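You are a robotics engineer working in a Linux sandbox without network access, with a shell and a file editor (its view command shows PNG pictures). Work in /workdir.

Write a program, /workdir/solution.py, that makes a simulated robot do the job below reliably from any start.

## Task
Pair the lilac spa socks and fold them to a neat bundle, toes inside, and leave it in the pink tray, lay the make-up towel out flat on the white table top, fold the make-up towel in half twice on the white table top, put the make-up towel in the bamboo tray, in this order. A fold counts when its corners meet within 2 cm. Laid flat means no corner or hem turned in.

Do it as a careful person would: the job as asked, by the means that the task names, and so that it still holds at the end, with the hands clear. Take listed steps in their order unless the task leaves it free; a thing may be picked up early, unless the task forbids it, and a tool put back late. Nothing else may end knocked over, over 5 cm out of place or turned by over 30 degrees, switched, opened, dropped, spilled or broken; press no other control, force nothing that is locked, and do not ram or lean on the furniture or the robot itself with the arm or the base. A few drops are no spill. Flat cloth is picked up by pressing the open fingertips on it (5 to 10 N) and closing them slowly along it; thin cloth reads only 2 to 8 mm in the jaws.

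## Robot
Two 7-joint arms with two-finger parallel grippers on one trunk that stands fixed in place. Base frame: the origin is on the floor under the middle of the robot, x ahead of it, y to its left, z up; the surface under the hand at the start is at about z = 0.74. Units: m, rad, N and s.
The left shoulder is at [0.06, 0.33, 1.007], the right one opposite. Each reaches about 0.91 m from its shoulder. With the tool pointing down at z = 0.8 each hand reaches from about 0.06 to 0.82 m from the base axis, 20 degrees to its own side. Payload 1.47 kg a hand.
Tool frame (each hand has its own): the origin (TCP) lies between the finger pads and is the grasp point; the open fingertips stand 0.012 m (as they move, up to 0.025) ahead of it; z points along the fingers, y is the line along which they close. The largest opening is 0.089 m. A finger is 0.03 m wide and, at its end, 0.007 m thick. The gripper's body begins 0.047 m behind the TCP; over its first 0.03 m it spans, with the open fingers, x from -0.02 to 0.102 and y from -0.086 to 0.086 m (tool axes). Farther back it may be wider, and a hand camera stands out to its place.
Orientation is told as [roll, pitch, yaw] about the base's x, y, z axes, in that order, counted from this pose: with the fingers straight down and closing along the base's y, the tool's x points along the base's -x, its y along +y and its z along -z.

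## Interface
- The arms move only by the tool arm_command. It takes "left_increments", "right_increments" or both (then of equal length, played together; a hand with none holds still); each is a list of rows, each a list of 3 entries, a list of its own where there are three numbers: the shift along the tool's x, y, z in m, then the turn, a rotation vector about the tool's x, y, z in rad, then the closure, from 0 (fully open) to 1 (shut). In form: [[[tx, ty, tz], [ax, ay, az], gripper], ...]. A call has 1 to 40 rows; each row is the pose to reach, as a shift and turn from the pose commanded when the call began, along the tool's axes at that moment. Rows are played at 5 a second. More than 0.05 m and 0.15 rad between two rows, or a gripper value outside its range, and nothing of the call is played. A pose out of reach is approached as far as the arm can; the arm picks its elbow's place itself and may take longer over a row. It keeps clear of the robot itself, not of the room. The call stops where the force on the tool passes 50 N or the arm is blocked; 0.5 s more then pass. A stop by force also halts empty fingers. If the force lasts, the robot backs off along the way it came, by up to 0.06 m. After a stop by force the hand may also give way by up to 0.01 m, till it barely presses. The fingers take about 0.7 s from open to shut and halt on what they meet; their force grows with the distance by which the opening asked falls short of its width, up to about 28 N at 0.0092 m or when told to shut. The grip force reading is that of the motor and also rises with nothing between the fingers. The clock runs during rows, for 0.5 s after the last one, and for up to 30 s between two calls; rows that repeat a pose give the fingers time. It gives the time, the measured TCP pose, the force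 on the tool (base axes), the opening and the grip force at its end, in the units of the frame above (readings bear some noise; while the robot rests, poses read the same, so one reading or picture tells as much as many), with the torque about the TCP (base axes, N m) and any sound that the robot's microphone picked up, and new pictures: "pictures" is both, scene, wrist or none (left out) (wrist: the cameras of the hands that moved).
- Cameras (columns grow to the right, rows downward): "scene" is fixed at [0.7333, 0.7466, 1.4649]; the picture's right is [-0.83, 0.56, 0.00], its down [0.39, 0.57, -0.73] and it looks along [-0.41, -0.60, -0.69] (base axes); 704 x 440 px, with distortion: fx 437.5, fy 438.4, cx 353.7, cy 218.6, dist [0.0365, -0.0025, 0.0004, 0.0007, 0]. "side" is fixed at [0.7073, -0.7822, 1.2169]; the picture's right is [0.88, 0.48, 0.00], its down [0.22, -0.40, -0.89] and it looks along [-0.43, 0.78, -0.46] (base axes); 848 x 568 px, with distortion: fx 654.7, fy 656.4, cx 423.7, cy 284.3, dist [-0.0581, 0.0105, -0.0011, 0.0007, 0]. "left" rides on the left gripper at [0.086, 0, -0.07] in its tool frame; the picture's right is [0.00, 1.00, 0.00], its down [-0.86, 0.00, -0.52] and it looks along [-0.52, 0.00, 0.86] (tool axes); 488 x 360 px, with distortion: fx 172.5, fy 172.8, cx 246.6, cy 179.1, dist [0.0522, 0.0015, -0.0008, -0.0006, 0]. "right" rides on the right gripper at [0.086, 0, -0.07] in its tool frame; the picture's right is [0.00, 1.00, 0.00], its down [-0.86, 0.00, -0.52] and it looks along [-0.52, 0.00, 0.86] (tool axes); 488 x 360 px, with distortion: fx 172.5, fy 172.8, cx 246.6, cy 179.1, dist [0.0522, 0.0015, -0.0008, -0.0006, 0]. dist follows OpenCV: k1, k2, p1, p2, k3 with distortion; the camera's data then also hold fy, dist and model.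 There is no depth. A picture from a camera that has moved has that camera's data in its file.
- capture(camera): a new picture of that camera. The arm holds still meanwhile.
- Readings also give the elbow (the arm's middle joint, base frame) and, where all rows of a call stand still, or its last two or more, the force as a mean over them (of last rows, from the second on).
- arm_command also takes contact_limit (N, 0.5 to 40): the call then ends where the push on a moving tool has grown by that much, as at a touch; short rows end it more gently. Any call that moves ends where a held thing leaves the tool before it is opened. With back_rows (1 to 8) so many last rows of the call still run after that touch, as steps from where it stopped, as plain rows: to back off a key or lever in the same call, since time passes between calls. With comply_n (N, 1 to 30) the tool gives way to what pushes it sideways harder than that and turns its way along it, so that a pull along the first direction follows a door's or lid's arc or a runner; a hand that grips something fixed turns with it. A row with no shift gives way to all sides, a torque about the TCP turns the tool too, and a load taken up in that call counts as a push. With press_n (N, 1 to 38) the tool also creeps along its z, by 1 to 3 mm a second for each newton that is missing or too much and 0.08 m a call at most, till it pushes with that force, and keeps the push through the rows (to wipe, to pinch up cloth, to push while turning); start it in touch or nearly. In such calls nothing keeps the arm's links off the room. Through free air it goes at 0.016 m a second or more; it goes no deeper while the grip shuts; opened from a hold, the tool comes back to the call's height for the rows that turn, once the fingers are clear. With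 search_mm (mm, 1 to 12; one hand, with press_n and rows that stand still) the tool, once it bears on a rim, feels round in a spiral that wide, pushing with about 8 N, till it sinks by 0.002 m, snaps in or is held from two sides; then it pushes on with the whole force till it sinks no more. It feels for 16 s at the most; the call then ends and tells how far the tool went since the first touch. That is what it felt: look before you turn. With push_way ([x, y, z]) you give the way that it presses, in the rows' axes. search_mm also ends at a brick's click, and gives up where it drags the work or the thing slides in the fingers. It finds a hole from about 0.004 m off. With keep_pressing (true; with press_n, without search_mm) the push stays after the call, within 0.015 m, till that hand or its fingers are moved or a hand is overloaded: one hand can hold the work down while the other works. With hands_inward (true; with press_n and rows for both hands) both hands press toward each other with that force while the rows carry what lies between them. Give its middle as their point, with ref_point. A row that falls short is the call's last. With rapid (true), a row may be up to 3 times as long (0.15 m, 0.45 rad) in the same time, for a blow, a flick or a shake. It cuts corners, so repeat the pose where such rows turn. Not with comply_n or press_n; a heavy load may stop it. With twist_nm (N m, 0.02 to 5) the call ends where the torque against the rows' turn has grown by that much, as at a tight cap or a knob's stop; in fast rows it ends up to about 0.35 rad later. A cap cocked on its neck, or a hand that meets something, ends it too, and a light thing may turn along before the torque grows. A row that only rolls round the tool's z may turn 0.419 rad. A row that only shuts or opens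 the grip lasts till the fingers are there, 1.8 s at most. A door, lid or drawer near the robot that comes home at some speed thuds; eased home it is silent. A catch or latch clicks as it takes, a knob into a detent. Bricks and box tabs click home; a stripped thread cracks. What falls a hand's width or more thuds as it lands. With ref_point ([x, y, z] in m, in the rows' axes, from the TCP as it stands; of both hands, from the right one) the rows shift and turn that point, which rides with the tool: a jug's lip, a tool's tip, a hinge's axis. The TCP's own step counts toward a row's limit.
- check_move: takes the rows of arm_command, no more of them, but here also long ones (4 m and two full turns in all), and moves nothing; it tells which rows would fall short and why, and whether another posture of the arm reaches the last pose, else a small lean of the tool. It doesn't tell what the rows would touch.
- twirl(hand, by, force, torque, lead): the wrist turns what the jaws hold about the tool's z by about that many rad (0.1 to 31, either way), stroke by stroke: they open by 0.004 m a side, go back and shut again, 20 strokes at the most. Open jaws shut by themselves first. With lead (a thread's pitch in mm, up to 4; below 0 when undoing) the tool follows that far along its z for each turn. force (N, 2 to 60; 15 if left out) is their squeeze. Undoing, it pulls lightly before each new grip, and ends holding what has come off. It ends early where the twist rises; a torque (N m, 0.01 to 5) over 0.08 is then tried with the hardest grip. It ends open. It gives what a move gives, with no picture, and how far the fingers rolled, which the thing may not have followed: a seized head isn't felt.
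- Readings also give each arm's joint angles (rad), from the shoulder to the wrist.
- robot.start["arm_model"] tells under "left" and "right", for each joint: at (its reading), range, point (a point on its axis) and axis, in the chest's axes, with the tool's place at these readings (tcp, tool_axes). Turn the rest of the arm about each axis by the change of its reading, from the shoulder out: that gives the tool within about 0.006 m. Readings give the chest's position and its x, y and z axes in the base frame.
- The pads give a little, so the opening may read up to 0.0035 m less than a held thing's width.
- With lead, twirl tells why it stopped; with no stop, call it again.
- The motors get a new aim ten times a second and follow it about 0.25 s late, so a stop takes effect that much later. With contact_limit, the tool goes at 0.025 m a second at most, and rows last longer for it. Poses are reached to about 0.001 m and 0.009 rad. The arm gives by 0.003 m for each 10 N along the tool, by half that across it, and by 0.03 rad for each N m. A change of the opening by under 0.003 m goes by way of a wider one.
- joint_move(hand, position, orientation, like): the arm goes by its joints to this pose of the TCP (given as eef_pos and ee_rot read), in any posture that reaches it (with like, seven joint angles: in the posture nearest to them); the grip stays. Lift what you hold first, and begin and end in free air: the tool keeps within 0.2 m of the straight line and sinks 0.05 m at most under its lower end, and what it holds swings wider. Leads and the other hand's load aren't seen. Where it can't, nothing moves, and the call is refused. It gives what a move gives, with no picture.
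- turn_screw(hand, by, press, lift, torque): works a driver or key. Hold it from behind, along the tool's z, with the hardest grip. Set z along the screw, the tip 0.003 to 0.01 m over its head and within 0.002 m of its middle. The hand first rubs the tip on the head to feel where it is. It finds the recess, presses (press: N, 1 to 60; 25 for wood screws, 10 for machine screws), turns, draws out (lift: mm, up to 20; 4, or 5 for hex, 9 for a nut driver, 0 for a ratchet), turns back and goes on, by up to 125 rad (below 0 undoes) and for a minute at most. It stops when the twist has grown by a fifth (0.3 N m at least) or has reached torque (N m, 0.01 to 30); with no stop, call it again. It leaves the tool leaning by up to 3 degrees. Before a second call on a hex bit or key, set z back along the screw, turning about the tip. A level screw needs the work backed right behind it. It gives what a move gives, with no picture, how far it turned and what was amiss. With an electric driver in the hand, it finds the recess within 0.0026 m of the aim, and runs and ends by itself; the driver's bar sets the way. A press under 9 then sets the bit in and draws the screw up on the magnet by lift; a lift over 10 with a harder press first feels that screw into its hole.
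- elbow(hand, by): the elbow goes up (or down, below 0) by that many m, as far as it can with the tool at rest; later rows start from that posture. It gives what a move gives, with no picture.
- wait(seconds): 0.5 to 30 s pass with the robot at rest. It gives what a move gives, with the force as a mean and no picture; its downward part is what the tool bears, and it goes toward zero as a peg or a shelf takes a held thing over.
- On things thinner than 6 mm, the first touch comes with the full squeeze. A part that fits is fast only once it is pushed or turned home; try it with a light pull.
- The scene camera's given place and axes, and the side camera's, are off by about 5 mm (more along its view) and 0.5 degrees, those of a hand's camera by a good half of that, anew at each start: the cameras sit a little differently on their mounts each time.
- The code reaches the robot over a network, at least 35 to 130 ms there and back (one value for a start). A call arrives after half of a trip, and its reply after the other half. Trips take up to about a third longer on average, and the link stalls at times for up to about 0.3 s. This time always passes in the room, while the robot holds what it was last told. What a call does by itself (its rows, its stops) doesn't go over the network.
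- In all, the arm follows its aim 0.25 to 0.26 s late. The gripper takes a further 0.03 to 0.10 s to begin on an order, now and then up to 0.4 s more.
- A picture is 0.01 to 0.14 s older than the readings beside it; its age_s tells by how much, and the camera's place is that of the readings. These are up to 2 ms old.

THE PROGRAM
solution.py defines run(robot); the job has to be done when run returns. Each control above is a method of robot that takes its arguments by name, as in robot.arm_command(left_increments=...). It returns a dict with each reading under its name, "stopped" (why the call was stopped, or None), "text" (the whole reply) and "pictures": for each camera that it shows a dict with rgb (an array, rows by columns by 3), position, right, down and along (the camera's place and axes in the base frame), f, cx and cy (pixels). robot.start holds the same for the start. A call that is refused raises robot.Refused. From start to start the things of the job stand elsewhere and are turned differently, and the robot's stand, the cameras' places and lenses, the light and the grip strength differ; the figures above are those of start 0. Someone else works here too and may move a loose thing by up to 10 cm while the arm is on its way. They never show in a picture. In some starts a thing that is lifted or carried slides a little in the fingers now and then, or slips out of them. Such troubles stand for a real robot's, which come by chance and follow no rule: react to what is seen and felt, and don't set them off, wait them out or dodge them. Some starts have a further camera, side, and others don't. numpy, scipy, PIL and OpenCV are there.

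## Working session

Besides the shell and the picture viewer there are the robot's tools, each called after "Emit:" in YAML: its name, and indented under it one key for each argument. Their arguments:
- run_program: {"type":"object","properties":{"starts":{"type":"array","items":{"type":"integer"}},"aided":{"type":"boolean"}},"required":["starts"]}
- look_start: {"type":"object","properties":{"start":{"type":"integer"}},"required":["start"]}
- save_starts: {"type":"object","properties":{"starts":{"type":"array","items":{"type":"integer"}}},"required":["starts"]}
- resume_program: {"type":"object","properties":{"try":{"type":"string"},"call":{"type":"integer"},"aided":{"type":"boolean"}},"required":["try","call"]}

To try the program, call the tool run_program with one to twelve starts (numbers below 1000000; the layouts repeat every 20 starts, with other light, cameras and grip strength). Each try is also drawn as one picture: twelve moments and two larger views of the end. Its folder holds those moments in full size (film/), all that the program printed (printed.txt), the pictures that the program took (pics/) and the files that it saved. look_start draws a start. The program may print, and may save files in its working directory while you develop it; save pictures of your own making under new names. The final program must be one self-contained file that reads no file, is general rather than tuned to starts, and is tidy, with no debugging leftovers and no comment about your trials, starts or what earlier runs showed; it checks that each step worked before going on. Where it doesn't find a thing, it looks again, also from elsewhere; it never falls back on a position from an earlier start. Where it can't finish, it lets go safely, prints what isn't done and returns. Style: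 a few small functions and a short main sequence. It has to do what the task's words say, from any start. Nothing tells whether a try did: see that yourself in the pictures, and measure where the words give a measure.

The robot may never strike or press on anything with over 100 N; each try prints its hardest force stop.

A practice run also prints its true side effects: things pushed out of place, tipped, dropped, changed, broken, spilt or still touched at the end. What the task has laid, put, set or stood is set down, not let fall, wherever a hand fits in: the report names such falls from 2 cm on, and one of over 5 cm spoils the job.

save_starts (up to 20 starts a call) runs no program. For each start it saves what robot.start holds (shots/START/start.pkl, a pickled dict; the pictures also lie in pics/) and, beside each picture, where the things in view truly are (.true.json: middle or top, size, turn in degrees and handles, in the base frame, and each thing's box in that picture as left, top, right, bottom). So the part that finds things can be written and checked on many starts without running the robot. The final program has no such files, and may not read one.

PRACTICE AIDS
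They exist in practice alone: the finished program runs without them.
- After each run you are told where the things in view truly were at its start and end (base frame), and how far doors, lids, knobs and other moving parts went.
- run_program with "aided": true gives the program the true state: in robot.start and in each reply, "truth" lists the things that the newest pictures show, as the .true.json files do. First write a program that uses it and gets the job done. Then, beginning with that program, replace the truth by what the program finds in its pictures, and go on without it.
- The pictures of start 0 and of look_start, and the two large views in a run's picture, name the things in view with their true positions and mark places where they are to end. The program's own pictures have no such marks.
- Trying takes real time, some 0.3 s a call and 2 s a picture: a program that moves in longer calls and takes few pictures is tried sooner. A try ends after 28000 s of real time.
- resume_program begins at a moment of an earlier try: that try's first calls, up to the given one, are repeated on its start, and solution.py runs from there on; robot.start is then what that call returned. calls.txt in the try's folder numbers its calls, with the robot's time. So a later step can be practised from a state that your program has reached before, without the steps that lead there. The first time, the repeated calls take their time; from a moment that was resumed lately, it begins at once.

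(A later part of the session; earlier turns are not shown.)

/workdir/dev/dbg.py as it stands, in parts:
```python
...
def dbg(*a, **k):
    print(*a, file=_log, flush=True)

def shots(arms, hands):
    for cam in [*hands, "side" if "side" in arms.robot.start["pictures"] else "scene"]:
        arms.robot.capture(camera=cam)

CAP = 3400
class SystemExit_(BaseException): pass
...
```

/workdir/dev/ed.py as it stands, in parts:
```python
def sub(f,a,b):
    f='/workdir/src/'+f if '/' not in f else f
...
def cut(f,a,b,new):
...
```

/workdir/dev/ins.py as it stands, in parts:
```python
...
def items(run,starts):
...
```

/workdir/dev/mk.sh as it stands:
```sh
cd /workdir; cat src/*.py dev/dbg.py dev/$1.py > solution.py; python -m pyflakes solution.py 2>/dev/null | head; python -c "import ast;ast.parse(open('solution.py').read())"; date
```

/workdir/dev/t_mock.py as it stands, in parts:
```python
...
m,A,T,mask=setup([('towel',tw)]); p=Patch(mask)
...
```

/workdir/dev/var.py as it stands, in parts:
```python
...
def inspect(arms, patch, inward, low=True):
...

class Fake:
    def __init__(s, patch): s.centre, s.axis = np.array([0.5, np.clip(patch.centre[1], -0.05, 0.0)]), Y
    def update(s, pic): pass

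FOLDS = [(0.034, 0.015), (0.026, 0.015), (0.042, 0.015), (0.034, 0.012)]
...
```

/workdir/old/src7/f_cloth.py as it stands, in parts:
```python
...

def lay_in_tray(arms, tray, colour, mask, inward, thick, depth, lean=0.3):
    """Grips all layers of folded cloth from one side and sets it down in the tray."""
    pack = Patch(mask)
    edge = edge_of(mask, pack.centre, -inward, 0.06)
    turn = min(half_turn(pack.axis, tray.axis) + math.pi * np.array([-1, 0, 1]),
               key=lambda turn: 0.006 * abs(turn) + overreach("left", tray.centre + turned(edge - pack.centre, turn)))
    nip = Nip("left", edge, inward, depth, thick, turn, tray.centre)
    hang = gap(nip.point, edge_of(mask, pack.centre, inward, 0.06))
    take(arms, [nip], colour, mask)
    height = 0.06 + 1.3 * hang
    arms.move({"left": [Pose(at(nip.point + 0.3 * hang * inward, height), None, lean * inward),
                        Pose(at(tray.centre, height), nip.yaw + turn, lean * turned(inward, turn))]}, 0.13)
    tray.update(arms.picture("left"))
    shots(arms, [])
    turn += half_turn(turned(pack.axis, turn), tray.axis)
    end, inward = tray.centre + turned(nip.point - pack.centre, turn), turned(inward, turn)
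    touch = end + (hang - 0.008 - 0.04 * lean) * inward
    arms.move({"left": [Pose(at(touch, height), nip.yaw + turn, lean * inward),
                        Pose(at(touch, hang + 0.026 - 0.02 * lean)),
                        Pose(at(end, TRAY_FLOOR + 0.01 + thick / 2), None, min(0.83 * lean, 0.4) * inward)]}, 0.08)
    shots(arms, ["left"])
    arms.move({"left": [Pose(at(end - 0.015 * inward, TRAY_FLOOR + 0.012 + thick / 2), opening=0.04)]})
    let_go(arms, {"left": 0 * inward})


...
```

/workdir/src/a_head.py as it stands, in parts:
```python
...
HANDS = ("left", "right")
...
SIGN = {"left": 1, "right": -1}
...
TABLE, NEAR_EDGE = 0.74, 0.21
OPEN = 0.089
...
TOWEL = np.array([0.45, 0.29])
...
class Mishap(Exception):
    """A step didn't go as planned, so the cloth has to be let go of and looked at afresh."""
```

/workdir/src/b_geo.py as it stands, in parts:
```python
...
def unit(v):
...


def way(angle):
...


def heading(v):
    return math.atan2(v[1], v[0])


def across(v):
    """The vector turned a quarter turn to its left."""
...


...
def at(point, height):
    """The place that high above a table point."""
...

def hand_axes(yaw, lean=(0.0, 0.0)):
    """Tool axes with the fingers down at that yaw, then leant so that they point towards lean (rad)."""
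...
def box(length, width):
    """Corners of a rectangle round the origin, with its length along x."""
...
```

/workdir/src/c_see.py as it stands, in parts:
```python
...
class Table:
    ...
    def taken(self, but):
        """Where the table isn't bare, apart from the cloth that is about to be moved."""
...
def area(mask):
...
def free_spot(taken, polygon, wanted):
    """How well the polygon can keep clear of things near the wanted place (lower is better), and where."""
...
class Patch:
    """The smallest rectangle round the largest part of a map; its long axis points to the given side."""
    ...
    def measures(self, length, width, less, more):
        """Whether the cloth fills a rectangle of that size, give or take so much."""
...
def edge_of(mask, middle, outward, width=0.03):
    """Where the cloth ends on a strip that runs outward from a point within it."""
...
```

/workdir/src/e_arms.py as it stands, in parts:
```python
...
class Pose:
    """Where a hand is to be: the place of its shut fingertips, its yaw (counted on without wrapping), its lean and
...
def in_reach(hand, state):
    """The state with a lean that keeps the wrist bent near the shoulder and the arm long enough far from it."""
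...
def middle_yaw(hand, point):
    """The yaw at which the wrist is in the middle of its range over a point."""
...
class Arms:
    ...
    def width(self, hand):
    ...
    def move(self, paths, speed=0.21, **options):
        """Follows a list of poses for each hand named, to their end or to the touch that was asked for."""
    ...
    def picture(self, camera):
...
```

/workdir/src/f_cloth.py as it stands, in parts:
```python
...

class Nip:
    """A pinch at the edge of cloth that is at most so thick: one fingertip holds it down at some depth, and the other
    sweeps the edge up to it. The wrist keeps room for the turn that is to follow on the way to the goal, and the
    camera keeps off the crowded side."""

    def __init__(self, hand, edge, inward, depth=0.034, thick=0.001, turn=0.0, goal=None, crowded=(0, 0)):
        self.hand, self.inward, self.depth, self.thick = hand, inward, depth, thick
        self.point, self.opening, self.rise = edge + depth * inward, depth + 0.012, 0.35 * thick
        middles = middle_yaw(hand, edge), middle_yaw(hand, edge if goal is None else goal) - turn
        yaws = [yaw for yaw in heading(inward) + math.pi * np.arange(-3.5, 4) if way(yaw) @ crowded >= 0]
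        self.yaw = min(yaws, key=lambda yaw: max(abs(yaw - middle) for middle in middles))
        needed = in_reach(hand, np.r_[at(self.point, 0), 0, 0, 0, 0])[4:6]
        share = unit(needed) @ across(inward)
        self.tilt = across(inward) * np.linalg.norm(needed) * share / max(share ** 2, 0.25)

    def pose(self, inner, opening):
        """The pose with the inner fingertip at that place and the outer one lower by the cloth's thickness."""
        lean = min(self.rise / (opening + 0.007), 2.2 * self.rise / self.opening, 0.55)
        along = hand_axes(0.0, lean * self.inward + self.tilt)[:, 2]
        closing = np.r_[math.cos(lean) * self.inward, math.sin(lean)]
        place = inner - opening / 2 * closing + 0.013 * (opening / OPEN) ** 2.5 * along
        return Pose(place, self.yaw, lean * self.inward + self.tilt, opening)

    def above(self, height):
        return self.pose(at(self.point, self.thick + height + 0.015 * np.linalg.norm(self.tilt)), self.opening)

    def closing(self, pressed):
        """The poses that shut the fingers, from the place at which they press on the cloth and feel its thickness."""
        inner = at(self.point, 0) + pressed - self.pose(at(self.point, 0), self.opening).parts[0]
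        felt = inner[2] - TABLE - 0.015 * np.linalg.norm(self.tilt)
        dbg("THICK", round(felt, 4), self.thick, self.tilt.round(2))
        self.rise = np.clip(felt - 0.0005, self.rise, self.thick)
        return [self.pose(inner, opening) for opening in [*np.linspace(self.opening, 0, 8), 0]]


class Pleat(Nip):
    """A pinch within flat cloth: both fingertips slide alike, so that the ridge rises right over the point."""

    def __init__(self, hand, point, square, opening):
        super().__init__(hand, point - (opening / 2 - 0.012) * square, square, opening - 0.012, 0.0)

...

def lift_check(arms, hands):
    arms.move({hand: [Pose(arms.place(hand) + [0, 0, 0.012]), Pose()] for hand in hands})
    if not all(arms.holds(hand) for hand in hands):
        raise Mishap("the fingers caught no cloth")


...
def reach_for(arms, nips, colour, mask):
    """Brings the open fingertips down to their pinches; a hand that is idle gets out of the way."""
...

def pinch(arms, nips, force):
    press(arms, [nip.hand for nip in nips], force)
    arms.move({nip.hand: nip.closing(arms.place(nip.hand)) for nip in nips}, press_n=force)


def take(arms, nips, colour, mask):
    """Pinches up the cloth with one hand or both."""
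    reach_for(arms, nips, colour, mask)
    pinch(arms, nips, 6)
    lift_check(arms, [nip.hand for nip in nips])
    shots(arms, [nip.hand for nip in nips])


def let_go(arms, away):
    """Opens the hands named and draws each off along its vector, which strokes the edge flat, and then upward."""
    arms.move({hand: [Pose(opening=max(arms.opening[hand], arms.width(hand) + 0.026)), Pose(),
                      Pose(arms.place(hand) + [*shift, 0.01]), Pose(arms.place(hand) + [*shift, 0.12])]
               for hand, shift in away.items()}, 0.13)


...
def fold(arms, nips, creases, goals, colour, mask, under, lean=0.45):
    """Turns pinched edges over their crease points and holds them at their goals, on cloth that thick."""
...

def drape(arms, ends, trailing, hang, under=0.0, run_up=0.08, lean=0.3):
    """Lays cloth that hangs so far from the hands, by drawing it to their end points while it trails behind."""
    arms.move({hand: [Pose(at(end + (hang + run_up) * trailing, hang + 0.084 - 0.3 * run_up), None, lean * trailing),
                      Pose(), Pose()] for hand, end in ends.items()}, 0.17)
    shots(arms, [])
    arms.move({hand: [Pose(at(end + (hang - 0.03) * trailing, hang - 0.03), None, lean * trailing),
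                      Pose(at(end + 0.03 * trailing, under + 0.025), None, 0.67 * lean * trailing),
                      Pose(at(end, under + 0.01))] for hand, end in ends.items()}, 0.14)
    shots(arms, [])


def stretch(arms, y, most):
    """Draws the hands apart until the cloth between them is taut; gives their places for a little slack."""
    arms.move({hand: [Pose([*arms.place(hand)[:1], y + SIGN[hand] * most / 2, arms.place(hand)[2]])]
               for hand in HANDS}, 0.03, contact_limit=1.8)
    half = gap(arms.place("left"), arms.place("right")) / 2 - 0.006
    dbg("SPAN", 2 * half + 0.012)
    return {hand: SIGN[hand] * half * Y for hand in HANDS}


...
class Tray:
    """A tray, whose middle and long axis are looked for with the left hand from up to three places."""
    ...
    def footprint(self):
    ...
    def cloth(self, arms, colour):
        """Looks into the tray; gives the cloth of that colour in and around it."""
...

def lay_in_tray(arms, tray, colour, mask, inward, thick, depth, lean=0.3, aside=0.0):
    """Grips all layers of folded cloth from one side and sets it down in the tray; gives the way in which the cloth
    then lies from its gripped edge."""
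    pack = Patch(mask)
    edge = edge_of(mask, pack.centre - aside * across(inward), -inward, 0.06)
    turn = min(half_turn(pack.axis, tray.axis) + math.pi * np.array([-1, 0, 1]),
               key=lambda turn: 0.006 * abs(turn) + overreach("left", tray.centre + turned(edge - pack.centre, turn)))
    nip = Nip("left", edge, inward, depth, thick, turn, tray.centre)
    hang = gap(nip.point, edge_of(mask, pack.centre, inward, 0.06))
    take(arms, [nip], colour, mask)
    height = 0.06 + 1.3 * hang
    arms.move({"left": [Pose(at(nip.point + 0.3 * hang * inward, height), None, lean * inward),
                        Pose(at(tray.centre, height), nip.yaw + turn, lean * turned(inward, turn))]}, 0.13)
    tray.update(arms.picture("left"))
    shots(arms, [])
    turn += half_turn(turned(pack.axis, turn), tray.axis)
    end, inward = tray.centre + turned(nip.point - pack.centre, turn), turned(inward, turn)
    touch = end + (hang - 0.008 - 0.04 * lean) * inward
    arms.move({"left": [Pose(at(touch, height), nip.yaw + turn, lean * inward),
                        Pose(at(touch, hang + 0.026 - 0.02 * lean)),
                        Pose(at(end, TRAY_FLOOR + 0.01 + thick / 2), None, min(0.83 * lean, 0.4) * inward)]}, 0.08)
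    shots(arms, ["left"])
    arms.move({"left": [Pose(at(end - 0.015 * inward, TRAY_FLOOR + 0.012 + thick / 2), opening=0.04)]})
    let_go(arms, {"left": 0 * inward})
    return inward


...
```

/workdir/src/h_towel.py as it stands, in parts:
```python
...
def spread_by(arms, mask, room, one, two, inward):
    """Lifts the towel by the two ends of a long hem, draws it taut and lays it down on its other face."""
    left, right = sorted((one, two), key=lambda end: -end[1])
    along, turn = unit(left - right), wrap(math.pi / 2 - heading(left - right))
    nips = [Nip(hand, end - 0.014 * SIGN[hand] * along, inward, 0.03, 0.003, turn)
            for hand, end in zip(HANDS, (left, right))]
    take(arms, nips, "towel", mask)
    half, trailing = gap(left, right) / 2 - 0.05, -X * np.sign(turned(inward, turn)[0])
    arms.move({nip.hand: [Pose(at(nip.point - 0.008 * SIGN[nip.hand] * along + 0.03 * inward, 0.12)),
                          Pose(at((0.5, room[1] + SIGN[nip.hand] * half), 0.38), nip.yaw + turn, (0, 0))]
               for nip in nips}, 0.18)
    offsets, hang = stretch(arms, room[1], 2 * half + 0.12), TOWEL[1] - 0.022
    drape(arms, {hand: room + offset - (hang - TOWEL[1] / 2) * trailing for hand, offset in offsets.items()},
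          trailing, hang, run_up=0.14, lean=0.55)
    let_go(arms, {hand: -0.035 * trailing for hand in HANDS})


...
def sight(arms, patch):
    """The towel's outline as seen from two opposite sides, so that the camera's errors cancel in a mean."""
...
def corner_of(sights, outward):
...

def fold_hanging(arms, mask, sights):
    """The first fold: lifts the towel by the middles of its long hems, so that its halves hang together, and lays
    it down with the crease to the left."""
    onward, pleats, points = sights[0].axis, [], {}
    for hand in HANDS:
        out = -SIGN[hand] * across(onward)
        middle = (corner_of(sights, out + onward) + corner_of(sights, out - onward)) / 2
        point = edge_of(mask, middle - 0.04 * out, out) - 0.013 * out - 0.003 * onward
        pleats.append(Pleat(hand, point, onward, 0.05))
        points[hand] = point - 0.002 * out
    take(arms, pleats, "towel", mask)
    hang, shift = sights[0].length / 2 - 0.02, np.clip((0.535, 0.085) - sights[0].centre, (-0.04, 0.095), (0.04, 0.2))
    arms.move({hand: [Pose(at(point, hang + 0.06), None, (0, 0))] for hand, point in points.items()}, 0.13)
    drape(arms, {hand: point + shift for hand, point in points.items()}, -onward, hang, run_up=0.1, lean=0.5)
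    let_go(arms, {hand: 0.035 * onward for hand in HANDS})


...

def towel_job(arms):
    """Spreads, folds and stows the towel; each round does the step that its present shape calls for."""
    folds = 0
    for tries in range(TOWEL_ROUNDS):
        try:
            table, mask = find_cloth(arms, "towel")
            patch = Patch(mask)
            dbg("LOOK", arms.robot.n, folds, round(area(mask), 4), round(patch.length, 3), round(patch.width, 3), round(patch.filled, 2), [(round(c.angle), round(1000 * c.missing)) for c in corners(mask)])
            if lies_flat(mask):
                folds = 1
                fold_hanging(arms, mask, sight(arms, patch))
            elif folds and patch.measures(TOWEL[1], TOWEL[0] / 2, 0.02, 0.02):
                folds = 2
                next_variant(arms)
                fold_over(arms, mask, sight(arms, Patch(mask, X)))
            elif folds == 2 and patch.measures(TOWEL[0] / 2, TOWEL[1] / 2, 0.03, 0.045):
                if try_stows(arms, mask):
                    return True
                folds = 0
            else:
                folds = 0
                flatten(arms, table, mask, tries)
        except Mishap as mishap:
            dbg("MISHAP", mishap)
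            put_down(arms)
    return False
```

```bash
cd /workdir; cat src/g_socks.py; cat dev/ed.py dev/t_mock.py dev/mock.py dev/sum.sh
```

```text
# ---------------------------------------------------------------- the socks

SOCK_AREA = 0.034
SOCK_PLACE = np.array([0.5, 0.0])
SOCK_DROP = 0.127
FLAP = 0.135


def ends_for_hands(sock, target):
    """Which hand takes which end of a sock to bring it to the target."""
    return zip(HANDS, ("cuff", "toe") if (sock.chord + target.chord)[1] > 0 else ("toe", "cuff"))


def draw_out(arms, hand, taken, onward):
    """Lays a sock that hangs by one end along the table in a roomy place, with that end pointing onward."""
    room = free_spot(taken, box(0.2, 0.47), SOCK_PLACE)[1]
    yaw = math.pi * round((arms.state(hand)[3] + middle_yaw(hand, room)) / math.tau)
    arms.move({hand: [Pose(at(arms.place(hand), 0.41), None, (0, 0)), Pose(at(room, 0.42), yaw)]})
    drape(arms, {hand: room + 0.155 * onward}, -onward, 0.32)
    let_go(arms, {hand: 0.025 * onward})


def pull_out(arms, mask, taken, tip, outward, onward):
    """Peels a sock up by one end and lays it out elsewhere."""
    hand = "left" if tip[1] + 0.1 * onward[1] > 0 else "right"
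    nip = Nip(hand, tip, -outward, 0.034, 0.005)
    take(arms, [nip], "sock", mask)
    arms.move({hand: [Pose(at(tip - 0.1 * outward, 0.14)), Pose(at(tip - 0.17 * outward, 0.3))]})
    draw_out(arms, hand, taken, onward)


def side_of(sock, name):
    """The way along the table in which that end of the sock points."""
    return Y * np.sign(sock.end(name)[1][1])


def grip_place(mask, clear, sock, name):
    """How far from one end the hollow side can be pinched, and its edge there."""
    def worth(inset):
        edge = sock.hollow_edge(name, inset)
        cloth = sample(mask, edge - np.outer(np.arange(0.006, 0.06, 0.004), sock.hollow)).mean()
        return min(sample(clear, edge + 0.015 * sock.hollow)[0], 0.025) + 0.05 * min(cloth, 0.6)

    inset = max((0.015, 0.03, 0.045, 0.06), key=worth)
    own = mask & (clearance(paint(sock.shape)) < 0.008)
    return inset, edge_of(own, sock.hollow_edge(name, inset), sock.hollow, 0.006)


def carry_sock(arms, mask, taken, sock, target, other):
    """Lifts a sock by both ends of its hollow side and lays it, turned over if need be, in the target's place. If
    one end slips, the other hand lays the sock out."""
    taken, turn = taken | paint(other.shape), wrap(heading(target.chord) - heading(sock.chord))
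    names, nips, ends = dict(ends_for_hands(sock, target)), [], {}
    for hand, name in names.items():
        inset, edge = grip_place(mask, clearance(taken), sock, name)
        ends[hand] = target.hollow_edge(name, inset) - 0.027 * target.hollow
        nips.append(Nip(hand, edge, -sock.hollow, 0.03, 0.004, turn, ends[hand]))
    take(arms, nips, "sock", mask)
    try:
        arms.move({nip.hand: [Pose(at(nip.point + 0.005 * nip.inward, 0.035)),
                              Pose(at(nip.point + 0.06 * nip.inward, 0.185)),
                              Pose(at(ends[nip.hand] - 0.1 * target.hollow, 0.19), nip.yaw + turn, (0, 0))]
                   for nip in nips}, 0.15)
        drape(arms, ends, -target.hollow, SOCK_DROP, 0.003 * (target is other))
    except Mishap:
        empty, hand = sorted(HANDS, key=arms.holds)
        if arms.holds(empty) or not arms.holds(hand) or arms.place(hand)[2] < TABLE + 0.04:
            raise
        arms.move({empty: [Pose(arms.place(empty) + [0, 0, 0.1], opening=OPEN), parked(empty)]})
        return draw_out(arms, hand, taken, side_of(other, names[hand]))
    return let_go(arms, {hand: 0.025 * target.hollow for hand in HANDS})


def same_way(sock, other):
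    """Whether the hands can take one sock onto the other without crossing."""
    side = np.sign((sock.chord + other.chord)[1])
    return min(side * sock.chord[1], side * other.chord[1]) > -0.25


def set_out(arms, mask, taken, socks):
    """Lays one of the socks in a roomy place; one that points the wrong way is turned halfway round."""
    options = []
    for sock, other in (socks, socks[::-1]):
        chords = [Y * np.sign((sock.chord + other.chord)[1])] if same_way(sock, other) else [X, -X]
        for chord, side in itertools.product(chords, (1, -1)):
            shape = sock_at(np.zeros(2), chord, side).shape
            cost, spot = free_spot(taken | paint(other.shape), shape + 0.12 * np.outer(shape @ chord, chord), SOCK_PLACE)
            target = sock_at(spot, chord, side)
            cost += sum(overreach(hand, target.hollow_edge(name, 0.015)) for hand, name in ends_for_hands(target, other))
            options.append((cost + max(0.88 - sock.flatness(mask), 0), sock, target, other))
    cost, sock, target, other = min(options, key=lambda option: option[0])
    dbg("SETOUT", round(float(cost), 3), sock.centre.round(3), target.centre.round(3), target.chord.round(1), target.side)
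    carry_sock(arms, mask, taken, sock, target, other)


def part_socks(arms, table, mask, socks):
    """Takes the upper of two socks off the lower by its freer end and lays it out the same way; gives the lower."""
    upper = upper_sock(table, socks)
    lower = socks[socks[0] is upper]
    off_lower = clearance(paint(lower.shape))
    name = max(("cuff", "toe"), key=lambda name: min(sample(off_lower, upper.end(name)[0])[0], 0.05))
    pull_out(arms, mask, table.taken(but=mask) | paint(lower.shape), *upper.end(name), side_of(lower, name))
    return lower


def bring_together(arms, table, mask, socks, fussy):
    """One step towards socks that lie on each other in a place with room to fold them. Gives a sock whose way
    both now share, if they do."""
    taken = table.taken(but=mask)

    def cramp(sock):
        room = sample(clearance(taken), [sock.cuff, sock.toe]).min()
        dbg("BASE?", sock.centre.round(3), round(float(room), 3), round(sock.flatness(mask), 2))
        return (max(0.06 - room, 0) / 0.03 + (abs(sock.centre[0] - SOCK_PLACE[0]) / 0.19) ** 3 + abs(sock.chord[0]) ** 4
                + max(0.88 - sock.flatness(mask), 0) / 0.05)

    base, sock = sorted(socks, key=cramp)
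    if area(paint(base.shape) & paint(sock.shape)) > 0.004:
        return part_socks(arms, table, mask, socks)
    if same_way(sock, base) and (cramp(base) < 1 or not fussy):
        carry_sock(arms, mask, taken, sock, base, base)
        return base
    set_out(arms, mask, taken, socks)
    return base if sock.chord @ base.chord > 0.3 else None


def untangle(arms, table, mask, onward):
    """Draws the more crumpled sock out by one tip. What trails is a true end, to be taken the next time."""
    part = min(blobs(mask, 0.002), key=lambda part: fit_socks(part, table.seen, 1)[1])
    heap = Patch(part, onward)
    tip = heap.farthest(heap.axis)
    outward = unit(tip - GRID[part & (np.linalg.norm(GRID - tip, axis=2) < 0.06)].mean(0))
    pull_out(arms, mask, table.taken(but=part), tip, outward, onward)


def fold_end(arms, mask, outward, turn, under):
    """Folds the end of the paired socks that points that way onto their middle."""
    edge, outward = limb_end(mask, outward)
    crease = edge - FLAP * outward
    goal = crease + (FLAP - 0.008) * turned(-outward, turn)
    hand = "left" if 2 * edge[1] + goal[1] > 0 else "right"
    fold(arms, [Nip(hand, edge, -outward, 0.034, 0.009, turn, goal)], [crease], [goal], "sock", mask, under)
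    let_go(arms, {hand: 0.039 * unit(goal - crease)})


def sock_job(arms):
    """Pairs, folds and stows the socks; each round does the step that their present shape calls for."""
    pair, folds = None, 0
    for tries in range(ROUNDS):
        try:
            table, mask = find_cloth(arms, "sock")
            patch, (one, one_fit) = Patch(mask), fit_socks(mask, table.seen, 1, pair)
            dbg("LOOK", arms.robot.n, folds, round(area(mask), 4), round(patch.length, 3), round(patch.width, 3), round(one_fit, 3), [(s.ankle.round(3).tolist(), s.side, round(math.degrees(heading(s.chord)))) for s in one])
            if one_fit > 0.8:
                pair, folds = one[0], 1
                fold_end(arms, mask, pair.foot, 0.44 * pair.side, under=0.01)
            elif folds >= 1 and area(mask) < 0.95 * SOCK_AREA and 0.2 < patch.length < 0.33:
                folds = 2
                fold_end(arms, mask, pair.leg, -0.54 * pair.side, under=0.02)
            elif folds == 2 and area(mask) < 0.7 * SOCK_AREA and patch.length <= 0.2:
                inward = across(patch.axis) * -np.sign(across(patch.axis) @ pair.hollow)
                if stow(arms, "sock", "pink", mask, (inward, 0.022, 0.068), lambda bundle: bundle.length < 0.22):
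                    return True
            else:
                folds = 0
                two, two_fit = fit_socks(mask, table.seen, 2, pair)
                dbg("TWO", round(two_fit, 3), [(s.ankle.round(3).tolist(), s.side, round(math.degrees(heading(s.chord))), round(s.flatness(mask), 2)) for s in two])
                if two_fit > 0.7 and min(sock.flatness(mask) for sock in two) > 0.65:
                    pair = bring_together(arms, table, mask, two, fussy=tries < 4)
                else:
                    pair = untangle(arms, table, mask, Y * (-1) ** tries)
        except Mishap as mishap:
            dbg("MISHAP", mishap)
            put_down(arms)
    return False


def sub(f,a,b):
    f='/workdir/src/'+f if '/' not in f else f
    s=open(f).read(); assert s.count(a)==1,(f,a,s.count(a)); open(f,'w').write(s.replace(a,b))
def cut(f,a,b,new):
    f='/workdir/src/'+f if '/' not in f else f
    s=open(f).read(); i=s.index(a); j=s.index(b,i+1) if b else len(s); open(f,'w').write(s[:i]+new+s[j:])
exec(open('/workdir/dev/mock.py').read())
class SystemExit_(Exception): pass
exec(open('/workdir/dev/var.py').read())
def setup(polys,k=0):
    m=Mock(k,len(sys.argv)>1); m.polys=trays(k)+polys; A=Arms(m); A.k=A.j=0; return (m,A)+find_cloth(A,polys[0][0])
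tw=np.array([0.5,-0.14])+turned(box(0.45,0.29),1.5)
m,A,T,mask=setup([('towel',tw)]); p=Patch(mask)
print(lies_flat(mask))
fold_hanging(A,mask,sight(A,p)); print(m.t, A.place('left'), A.place('right'))
for c,a in (((0.53,-0.03),1.5),((0.545,-0.06),1.65),((0.52,0.0),1.6)):
    print('--',c)
    m,A,T,mask=setup([('towel',np.array(c)+turned(box(0.228,0.295),a))]); next_variant(A)
    fold_over(A,mask,sight(A,Patch(mask,X))); print(m.t, A.place('left'), A.place('right'), A.yaw, m.q)
for k in (0,3):
    print('--',k)
    m,A,T,mask=setup([('towel',np.array([0.46,-0.03])+turned(box(0.225,0.15),1.55))],k); A.j=k
    if k:
        m.t0=0; real=lay_in_tray
        def lay_in_tray(arms,tray,*a,real=real):
            r=real(arms,tray,*a); m.polys=trays(k)+[('towel',tray.centre+turned(box(0.225,0.15),heading(tray.axis)))]; return r
    try_stows(A,mask)
    if k: lay_in_tray=real
    print(m.t)
exec(open('/workdir/dev/lib.py').read())
import kin
def dbg(*a): print('   ',*a)
COL={'sock':(150,125,185),'towel':(50,120,120),'pink':(205,140,150),'bamboo':(200,150,80)}
class Mock:
    class Refused(Exception): pass
    def __init__(s,k=0,ik=False):
        s.start=pickle.load(open(f'/workdir/shots/{k}/start.pkl','rb')); s.n=0; s.t=0; s.ik=ik; s.w=0.008; s.t0=time.time()
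        s.r={k:v for k,v in s.start.items() if k!='pictures'}; s.polys=[]
        s.q={h:np.array(s.r[h+'_joint angles']) for h in HANDS}
    def R(s,h): return Rotation.from_euler('xyz',s.r[h+'_ee_rot']).as_matrix()@DOWN
    def arm_command(s,**kw):
        s.r=dict(s.r); s.n+=1
        for h in HANDS:
            rows=kw.get(h+'_increments')
            if not rows: continue
            assert len(rows)<=40
            R,p=s.R(h),np.array(s.r[h+'_eef_pos']); a,b=np.zeros(3),Rotation.identity()
            for t,w,g in rows:
                w=Rotation.from_rotvec(w)
                assert gap(t,a)<0.05 and (w*b.inv()).magnitude()<0.15,(gap(t,a),(w*b.inv()).magnitude())
                a,b=np.array(t),w
                if s.ik:
                    q,e=kin.ik(h,p+R@a,R@b.as_matrix(),np.clip(s.q[h],*(np.array(kin.M[h]['range']).T+[[1e-4],[-1e-4]]))); s.q[h]=q
                    if e>0.003 or q[5]<0.1: print('   IK',s.n,h,(p+R@a).round(2),round(e,3),q.round(1))
            s.r[h+'_eef_pos']=p+R@a; s.r[h+'_ee_rot']=Rotation.from_matrix(R@b.as_matrix()@DOWN).as_euler('xyz')
            if 'press_n' in kw: s.r[h+'_eef_pos'][2]=min(s.r[h+'_eef_pos'][2],0.765)
            s.r[h+'_width']=max(OPEN*(1-g),s.w); s.r[h+'_gripper_force']=20; s.r[h+'_force']=np.array([0,0,kw.get('press_n',0)]); n=len(rows)
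        s.t+=n/5+0.6; s.r.update(stopped=None,text='')
        return s.r
    def joint_move(s,hand,position,orientation,like):
        s.r=dict(s.r); s.r[hand+'_eef_pos']=np.array(position); s.r[hand+'_ee_rot']=np.array(orientation); s.r[hand+'_joint angles']=np.array(like); s.q[hand]=np.array(like); return s.r
    def capture(s,camera):
        p=dict(s.start['pictures'][camera]); R=s.R(camera)
        p.update(position=s.r[camera+'_eef_pos']+R@[0.086,0,-0.07],right=R@[0,1,0],down=R@unit([-0.86,0,-0.52]),along=R@unit([-0.52,0,0.86]),dist=np.zeros(5))
        v,u=np.mgrid[:360,:488]; d=p['along']+((u-p['cx'])/p['f'])[...,None]*p['right']+((v-p['cy'])/p['fy'])[...,None]*p['down']
        P=p['position']+d*((TABLE+0.004-p['position'][2])/np.minimum(d[...,2],-1e-3))[...,None]
        rgb=np.full((360,488,3),(200,190,180),'u1')
        for c,poly in s.polys: rgb[sample(paint(poly),P.reshape(-1,3)).reshape(360,488)>0.5]=COL[c]
        p['rgb']=rgb; return {'pictures':{camera:p}}
def trays(k):
    out=[]
    for t in {t['name']:t for f in glob.glob(f'/workdir/shots/{k}/pics/*.true.json') for t in json.load(open(f))['things']}.values():
        if 'tray' in t['name']:
            c='pink' if 'pink' in t['name'] else 'bamboo'; out.append((c,(t.get('centre') or t['top'])[:2]+turned(box(*TRAYS[c]),math.radians(t['yaw']))))
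    return out
r=$1; shift
for s in "$@"; do echo -n "== $s "; grep -v '^  #' runs/${r}_start$s/log.txt | awk '/VARIANT/{f=1} f' | grep -v 'THICK\|UNMOVED\|ROOM\|TIP\|PAIR\|SPAN\|HEMS\|FLAT\|SIGHT\|INSPECT\|OBLIQUE\|BARE\|TRAY bamboo [01]' | sed 's/np.float64//g; s/ \[(.*//; s/; the commanded.*//' | cut -c1-90 | tr '\n' '|' | sed 's/LOOK //g'; echo; done
```

```bash
cd /workdir; cat > /tmp/e19.py <<'EOF'
exec(open('/workdir/dev/ed.py').read())
cut('f_cloth.py','class Nip:','def lift_check','''class Nip:
    """A pinch at the edge of cloth that is at most so thick: one fingertip holds it down at some depth, and the other
    sweeps the edge up to it. The wrist keeps room for the turn that is to follow on the way to the goal, and the
    camera keeps off the crowded side."""
    force, steepest, options = 6, 0.55, {"press_n": 6}

    def __init__(self, hand, edge, inward, depth=0.034, thick=0.001, turn=0.0, goal=None, crowded=(0, 0)):
        self.hand, self.inward, self.depth, self.thick = hand, inward, depth, thick
        self.point, self.opening, self.rise, self.felt = edge + depth * inward, depth + 0.012, 0.35 * thick, thick
        middles = middle_yaw(hand, edge), middle_yaw(hand, edge if goal is None else goal) - turn
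        yaws = [yaw for yaw in heading(inward) + math.pi * np.arange(-3.5, 4) if way(yaw) @ crowded >= 0]
        self.yaw = min(yaws, key=lambda yaw: max(abs(yaw - middle) for middle in middles))
        needed = in_reach(hand, np.r_[at(self.point, 0), 0, 0, 0, 0])[4:6]
        share = unit(needed) @ across(inward)
        self.tilt = across(inward) * np.linalg.norm(needed) * share / max(share ** 2, 0.25)

    def pose(self, inner, opening):
        """The pose with the inner fingertip at that place and the outer one lower by the cloth's thickness."""
        lean = min(self.rise / (opening + 0.007), 2.2 * self.rise / self.opening, self.steepest)
        along = hand_axes(0.0, lean * self.inward + self.tilt)[:, 2]
        closing = np.r_[math.cos(lean) * self.inward, math.sin(lean)]
        place = inner - opening / 2 * closing + 0.013 * (opening / OPEN) ** 2.5 * along
        return Pose(place, self.yaw, lean * self.inward + self.tilt, opening)

    def above(self, height):
        return self.pose(at(self.point, self.thick + height + 0.015 * np.linalg.norm(self.tilt)), self.opening)

    def feel(self, pressed):
        """Notes the cloth's thickness from the place at which the hand presses on it; gives the inner fingertip's."""
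        inner = at(self.point, 0) + pressed - self.pose(at(self.point, 0), self.opening).parts[0]
        self.felt = inner[2] - TABLE - 0.015 * np.linalg.norm(self.tilt)
        dbg("THICK", round(self.felt, 4), self.thick, self.tilt.round(2))
        return inner

    def closing(self, inner):
        """The poses that shut the fingers."""
        self.rise = np.clip(self.felt - 0.0005, self.rise, self.thick)
        return [self.pose(inner, opening) for opening in [*np.linspace(self.opening, 0, 8), 0]]


class Pleat(Nip):
    """A pinch within flat cloth: both fingertips slide alike, so that the ridge rises right over the point."""

    def __init__(self, hand, point, square, opening):
        super().__init__(hand, point - (opening / 2 - 0.012) * square, square, opening - 0.012, 0.0)

    def pose(self, inner, opening):
        return super().pose(inner - np.r_[(self.opening - opening) / 2 * self.inward, 0], opening)


class Clamp(Nip):
    """A pinch at the edge of two plies that mustn't slide on each other: the inner fingertip bears down hard and
    stays where it is, as the hand and its fingers move by turns in small steps."""
    force, steepest, options, drift = 10, 0.36, {}, 0.0

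    def closing(self, inner):
        self.rise, poses = np.clip(self.felt + 0.0005, self.rise, 0.009), []
        for wider, narrower in itertools.pairwise(np.linspace(self.opening, 0.006, 8)):
            spot = inner + np.r_[self.drift * (1 - narrower / self.opening) * self.inward, 0]
            poses += [Pose(*self.pose(spot, (wider + narrower) / 2).parts[:3]), Pose(opening=narrower)]
        return [*poses, Pose(opening=0)]


def press(arms, hands, force=6):
    """Sinks the open fingertips until they bear on what lies under them."""
    for _ in range(6):
        arms.move({hand: [Pose()] * 4 for hand in hands}, press_n=force)
        if all(arms.reply[hand + "_force"][2] > 0.6 * force for hand in hands):
            return
    raise Mishap("the fingers found nothing to press on")


''')
cut('f_cloth.py','def pinch(arms','def let_go','''def take(arms, nips, colour, mask):
    """Pinches up the cloth with one hand or both."""
    reach_for(arms, nips, colour, mask)
    press(arms, [nip.hand for nip in nips], nips[0].force)
    if isinstance(nips[0], Clamp): return dev_clamp(arms, nips)
    arms.move({nip.hand: nip.closing(nip.feel(arms.place(nip.hand))) for nip in nips}, **nips[0].options)
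    lift_check(arms, [nip.hand for nip in nips])
    shots(arms, [nip.hand for nip in nips])


''')
cut('f_cloth.py','def drape','def stretch','''def drape(arms, ends, trailing, hang, under=0.0, run_up=0.08, lean=0.3, doubt=0.03):
    """Lays cloth that hangs so far from the hands, give or take the doubt, by drawing it to their end points while
    it trails behind. Its hem is dragged over the run-up, so that it can't roll under."""
    def pose(end, behind, height, share=1.0):
        return Pose(at(end + behind * trailing, height), None, share * lean * trailing)

    landed = hang - 0.015 - doubt / 2
    arms.move({hand: [pose(end, hang + run_up, hang + 0.045 + doubt / 2), Pose(), Pose()]
               for hand, end in ends.items()}, 0.17)
    shots(arms, [])
    arms.move({hand: [pose(end, hang + run_up - 0.02, hang + 1.5 * doubt - 0.002), pose(end, landed, landed),
                      pose(end, 0.03, under + 0.025, 0.67), pose(end, 0, under + 0.01, 0.67)]
               for hand, end in ends.items()}, 0.14)
    shots(arms, [])


''')
sub('f_cloth.py','depth, lean=0.3, aside=0.0):','depth, lean=0.3):')
sub('f_cloth.py','pack.centre - aside * across(inward), -inward','pack.centre, -inward')
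sub('h_towel.py','trailing, hang, run_up=0.14, lean=0.55)','trailing, hang, run_up=0.14, lean=0.55, doubt=0.022)')
cut('h_towel.py','def fold_hanging','def towel_job','''def fold_hanging(arms, mask, taken, sights):
    """The first fold: lifts the towel by the middles of its long hems, so that its halves hang together, and lays
    it down with the crease to the left. The half that comes to lie underneath is given a little more cloth."""
    onward, pleats, points = sights[0].axis, [], {}
    for hand, more in zip(HANDS, (0.0055, 0.0075)):
        out = -SIGN[hand] * across(onward)
        middle = (corner_of(sights, out + onward) + corner_of(sights, out - onward)) / 2
        point = edge_of(mask, middle - 0.04 * out, out) - 0.013 * out - more * onward
        pleats.append(Pleat(hand, point, onward, 0.05))
        points[hand] = point - 0.002 * out
    take(arms, pleats, "towel", mask)
    hang = sights[0].length / 2 - 0.02
    shift = free_spot(taken, box(0.34, 0.36), (0.495, -0.01))[1] + 0.1 * Y - sights[0].centre
    dbg("CREASE", (sights[0].centre + shift).round(3))
    arms.move({hand: [Pose(at(point, hang + 0.06), None, (0, 0))] for hand, point in points.items()}, 0.13)
    drape(arms, {hand: point + shift for hand, point in points.items()}, -onward, hang, run_up=0.15, lean=0.5,
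          doubt=0.003)
    let_go(arms, {hand: 0.035 * onward for hand in HANDS})


def fold_over(arms, mask, sights):
    """The second fold: turns the far edge over onto the near one. The outer ply falls short by the way round the
    crease, so the inner one is laid a little too far."""
    onward, nips, goals = -sights[0].axis, [], []
    depth, Clamp.force, Clamp.drift = arms.variant
    for hand, inset, deeper in zip(HANDS, (0.03, 0.02), (0.004, 0.0)):
        side = -SIGN[hand] * across(onward)
        start, goal = (corner_of(sights, side + out) + 0.002 * out - inset * side for out in (-onward, onward))
        nips.append(Clamp(hand, start, onward, depth + deeper, 0.007, crowded=-side))
        goals.append(goal + (0.007 - deeper / 2) * onward)
    creases = [(nip.point - nip.depth * onward + goal) / 2 for nip, goal in zip(nips, goals)]
    fold(arms, nips, creases, goals, "towel", mask, under=0.013, lean=0.2)
    arms.move({hand: [Pose(opening=arms.width(hand) + 0.008), Pose(),
                      Pose(at(goal + 0.02 * onward, 0.028), None, (0, 0), 0.025)]
               for hand, goal in zip(HANDS, goals)}, 0.06)
    shots(arms, HANDS)
    arms.move({hand: [Pose(at(goal + 0.03 * onward, 0.12))] for hand, goal in zip(HANDS, goals)}, 0.13)


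''')
sub('h_towel.py','fold_hanging(arms, mask, sight(arms, patch))','fold_hanging(arms, mask, table.taken(but=mask), sight(arms, patch))')
cut('/workdir/dev/var.py','class Fake:','ORDER =','''FOLDS = [(0.019, 10, 0.0), (0.026, 10, 0.0), (0.019, 5, 0.0), (0.022, 10, 0.006)]

def next_variant(arms):
    arms.variant = FOLDS[arms.k % 4]; arms.k += 1
    dbg("FOLD", arms.variant)

def dev_clamp(arms, nips):
    paths = {nip.hand: nip.closing(nip.feel(arms.place(nip.hand))) for nip in nips}
    arms.picture("right")
    arms.move({h: p[:8] for h, p in paths.items()})
    arms.picture("right")
    arms.move({h: p[8:] for h, p in paths.items()})
    lift_check(arms, HANDS)
    shots(arms, HANDS)

def try_stows(arms, mask):
    import time
    patch = Patch(mask); inward = -across(patch.axis)
    inspect(arms, patch, inward)
    if time.time() - arms.robot.t0 < CAP - 1100 or not patch.measures(TOWEL[0] / 2, TOWEL[1] / 2, 0.025, 0.04):
        return False
    dbg("SIDE", "B70")
    tray = Tray(arms, "bamboo")
    inward = lay_in_tray(arms, tray, "towel", mask, inward, 0.012, 0.07)
    mask = tray.cloth(arms, "towel"); p = Patch(mask)
    dbg("TRAY bamboo end", tray.centre.round(3), round(area(mask & ~tray.footprint()), 4), round(p.length, 3), round(p.width, 3), round(p.filled, 2))
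    inspect(arms, p, inward, False)
    return True

''')
sub('/workdir/dev/dbg.py','CAP = 3400','CAP = 4000')
sub('/workdir/dev/t_mock.py','fold_hanging(A,mask,sight(A,p))','fold_hanging(A,mask,T.taken(but=mask),sight(A,p))')
sub('/workdir/dev/t_mock.py',"((0.53,-0.03),1.5),((0.545,-0.06),1.65),((0.52,0.0),1.6)","((0.495,-0.03),1.5),((0.52,-0.06),1.65),((0.47,0.0),1.6)")
sub('/workdir/dev/t_mock.py',"np.array([0.46,-0.03])","np.array([0.42,-0.03])")
EOF
python /tmp/e19.py; python --version; cat dev/lib.py; time python dev/t_mock.py ik 2>&1 | cut -c1-200 | tail -70
```

```text
Python 3.13.15
import sys,pickle,json,time,glob,os; sys.path.insert(0,'/workdir/dev')
from mont import mont
from vis import load, top
exec(''.join(open(f).read() for f in sorted(glob.glob('/workdir/src/*.py'))))
START=0
def dbg(*a): pass
def shots(*a): pass
def warp(pic,h=0.004):
    return cv2.remap(pic['rgb'][...,::-1].copy(), *project(pic, np.dstack([GRID, np.full(GRID.shape[:2], TABLE + h)])), cv2.INTER_CUBIC)
def draw(i,poly,c=(0,255,0)):
    cv2.polylines(i,[np.round(cells(poly)[:,::-1]*16).astype('i4')],True,c,1,cv2.LINE_AA,4)
    FLAT? [0.289 0.289 0.445 0.446]
True
    SIGHT [[0.4533, 0.2921, 0.9942], [0.4535, 0.2922, 0.9938]]
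    UNMOVED left 0.0017
    UNMOVED right 0.0018
    THICK 0.0016 0.0 [ 0.12 -0.01]
    THICK 0.0031 0.0 [-0.  0.]
    CREASE [0.496 0.086]
40.199999999999996 [0.62825359 0.10608871 0.87      ] [0.36408536 0.1227345  0.87      ]
-- (0.495, -0.03)
    FOLD (0.019, 10, 0.0)
    SIGHT [[0.2988, 0.2312, 0.9967], [0.2985, 0.2312, 0.9969]]
    UNMOVED left -0.0006
    UNMOVED right -0.0005
    THICK 0.0023 0.007 [-0. -0.]
    THICK 0.002 0.007 [-0. -0.]
36.599999999999994 [0.31853905 0.06618341 0.86      ] [ 0.30317574 -0.11067021  0.86      ] {'left': np.float64(4.641981375324594), 'right': np.float64(-4.77993693739649)} {'left': array([ 0.62659915,
        0.83539965,  2.25707418]), 'right': array([ 0.50104261, -0.38042661,  0.23364684,  2.65946685,  0.11404859,
        0.85631285,  2.28189839])}
-- (0.52, -0.06)
    FOLD (0.019, 10, 0.0)
    SIGHT [[0.2986, 0.2308, 0.9992], [0.2993, 0.2311, 0.996]]
    UNMOVED left -0.0006
    UNMOVED right -0.0006
    THICK 0.0023 0.007 [ 0. -0.]
    THICK 0.002 0.007 [ 0. -0.]
36.199999999999996 [0.33067705 0.00863193 0.86      ] [ 0.34273532 -0.16871798  0.86      ] {'left': np.float64(4.794710964393719), 'right': np.float64(-4.6289133441981765)} {'left': array([ 0.6887295
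        0.8413135 ,  2.51413285]), 'right': array([ 0.47251829, -0.37876047,  0.04628021,  2.6668911 ,  0.02271242,
        0.8531514 ,  1.98785698])}
-- (0.47, 0.0)
    FOLD (0.019, 10, 0.0)
    SIGHT [[0.2982, 0.2309, 0.9955], [0.298, 0.231, 0.9967]]
    UNMOVED left -0.0006
    UNMOVED right -0.0005
    THICK 0.0023 0.007 [ 0. -0.]
    THICK 0.002 0.007 [ 0. -0.]
36.199999999999996 [0.28349564 0.07743418 0.86      ] [ 0.28716586 -0.097967    0.86      ] {'left': np.float64(4.742649606756615), 'right': np.float64(-4.6872919049345505)} {'left': array([ 0.5542720
        0.8518372 ,  2.34403733]), 'right': array([ 0.56902068, -0.39078347,  0.22805605,  2.66804951,  0.11404464,
        0.85833398,  2.2513152 ])}
-- 0
    INSPECT [[0.4198, -0.0308], [0.3427, -0.1379], [0.999, -0.032], True]
Traceback (most recent call last):
  File "/workdir/dev/t_mock.py", line 21, in <module>
    try_stows(A,mask)
    ~~~~~~~~~^^^^^^^^
  File "<string>", line 54, in try_stows
NameError: name 'CAP' is not defined
real	1m16.754s
user	1m13.885s
sys	0m0.841s
```

```bash
cd /workdir; cat > /tmp/e19b.py <<'EOF'
exec(open('/workdir/dev/ed.py').read())
sub('f_cloth.py','''        for wider, narrower in itertools.pairwise(np.linspace(self.opening, 0.006, 8)):
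''','''        openings = np.linspace(self.opening, 0.006, 8)
        for wider, narrower in zip(openings, openings[1:]):
''')
sub('/workdir/dev/t_mock.py',"class SystemExit_","CAP=4000\nclass SystemExit_")
EOF
python /tmp/e19b.py; time python dev/t_mock.py 2>&1 | cut -c1-160 | tail -12; sed -i 's/^ORDER = .*/ORDER = [161, 168, 170, 171, 173, 175, 176, 178, 164, 165, 167, 179]/' dev/var.py; sh dev/mk.sh var
```

```text
    INSPECT [[0.4198, -0.0308], [0.3427, -0.1379], [0.999, -0.032], True]
    SIDE B70
    TRAY bamboo 1.09 [0.608 0.364] 90
    UNMOVED left -0.0019
    THICK 0.0125 0.012 [0. 0.]
    BARE 0.0038
    TRAY bamboo 0.91 [0.604 0.348] 90
    BARE 0.0068
    TRAY bamboo 0.55 [0.612 0.368] 90
    TRAY bamboo end [0.612 0.368] 0.0 0.216 0.146 1.01
    INSPECT [[0.6032, 0.348], [0.5338, 0.241], [1.0, -0.0], False]
54.19999999999999
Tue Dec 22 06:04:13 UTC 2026
real	0m17.169s
user	0m16.262s
sys	0m0.804s
```

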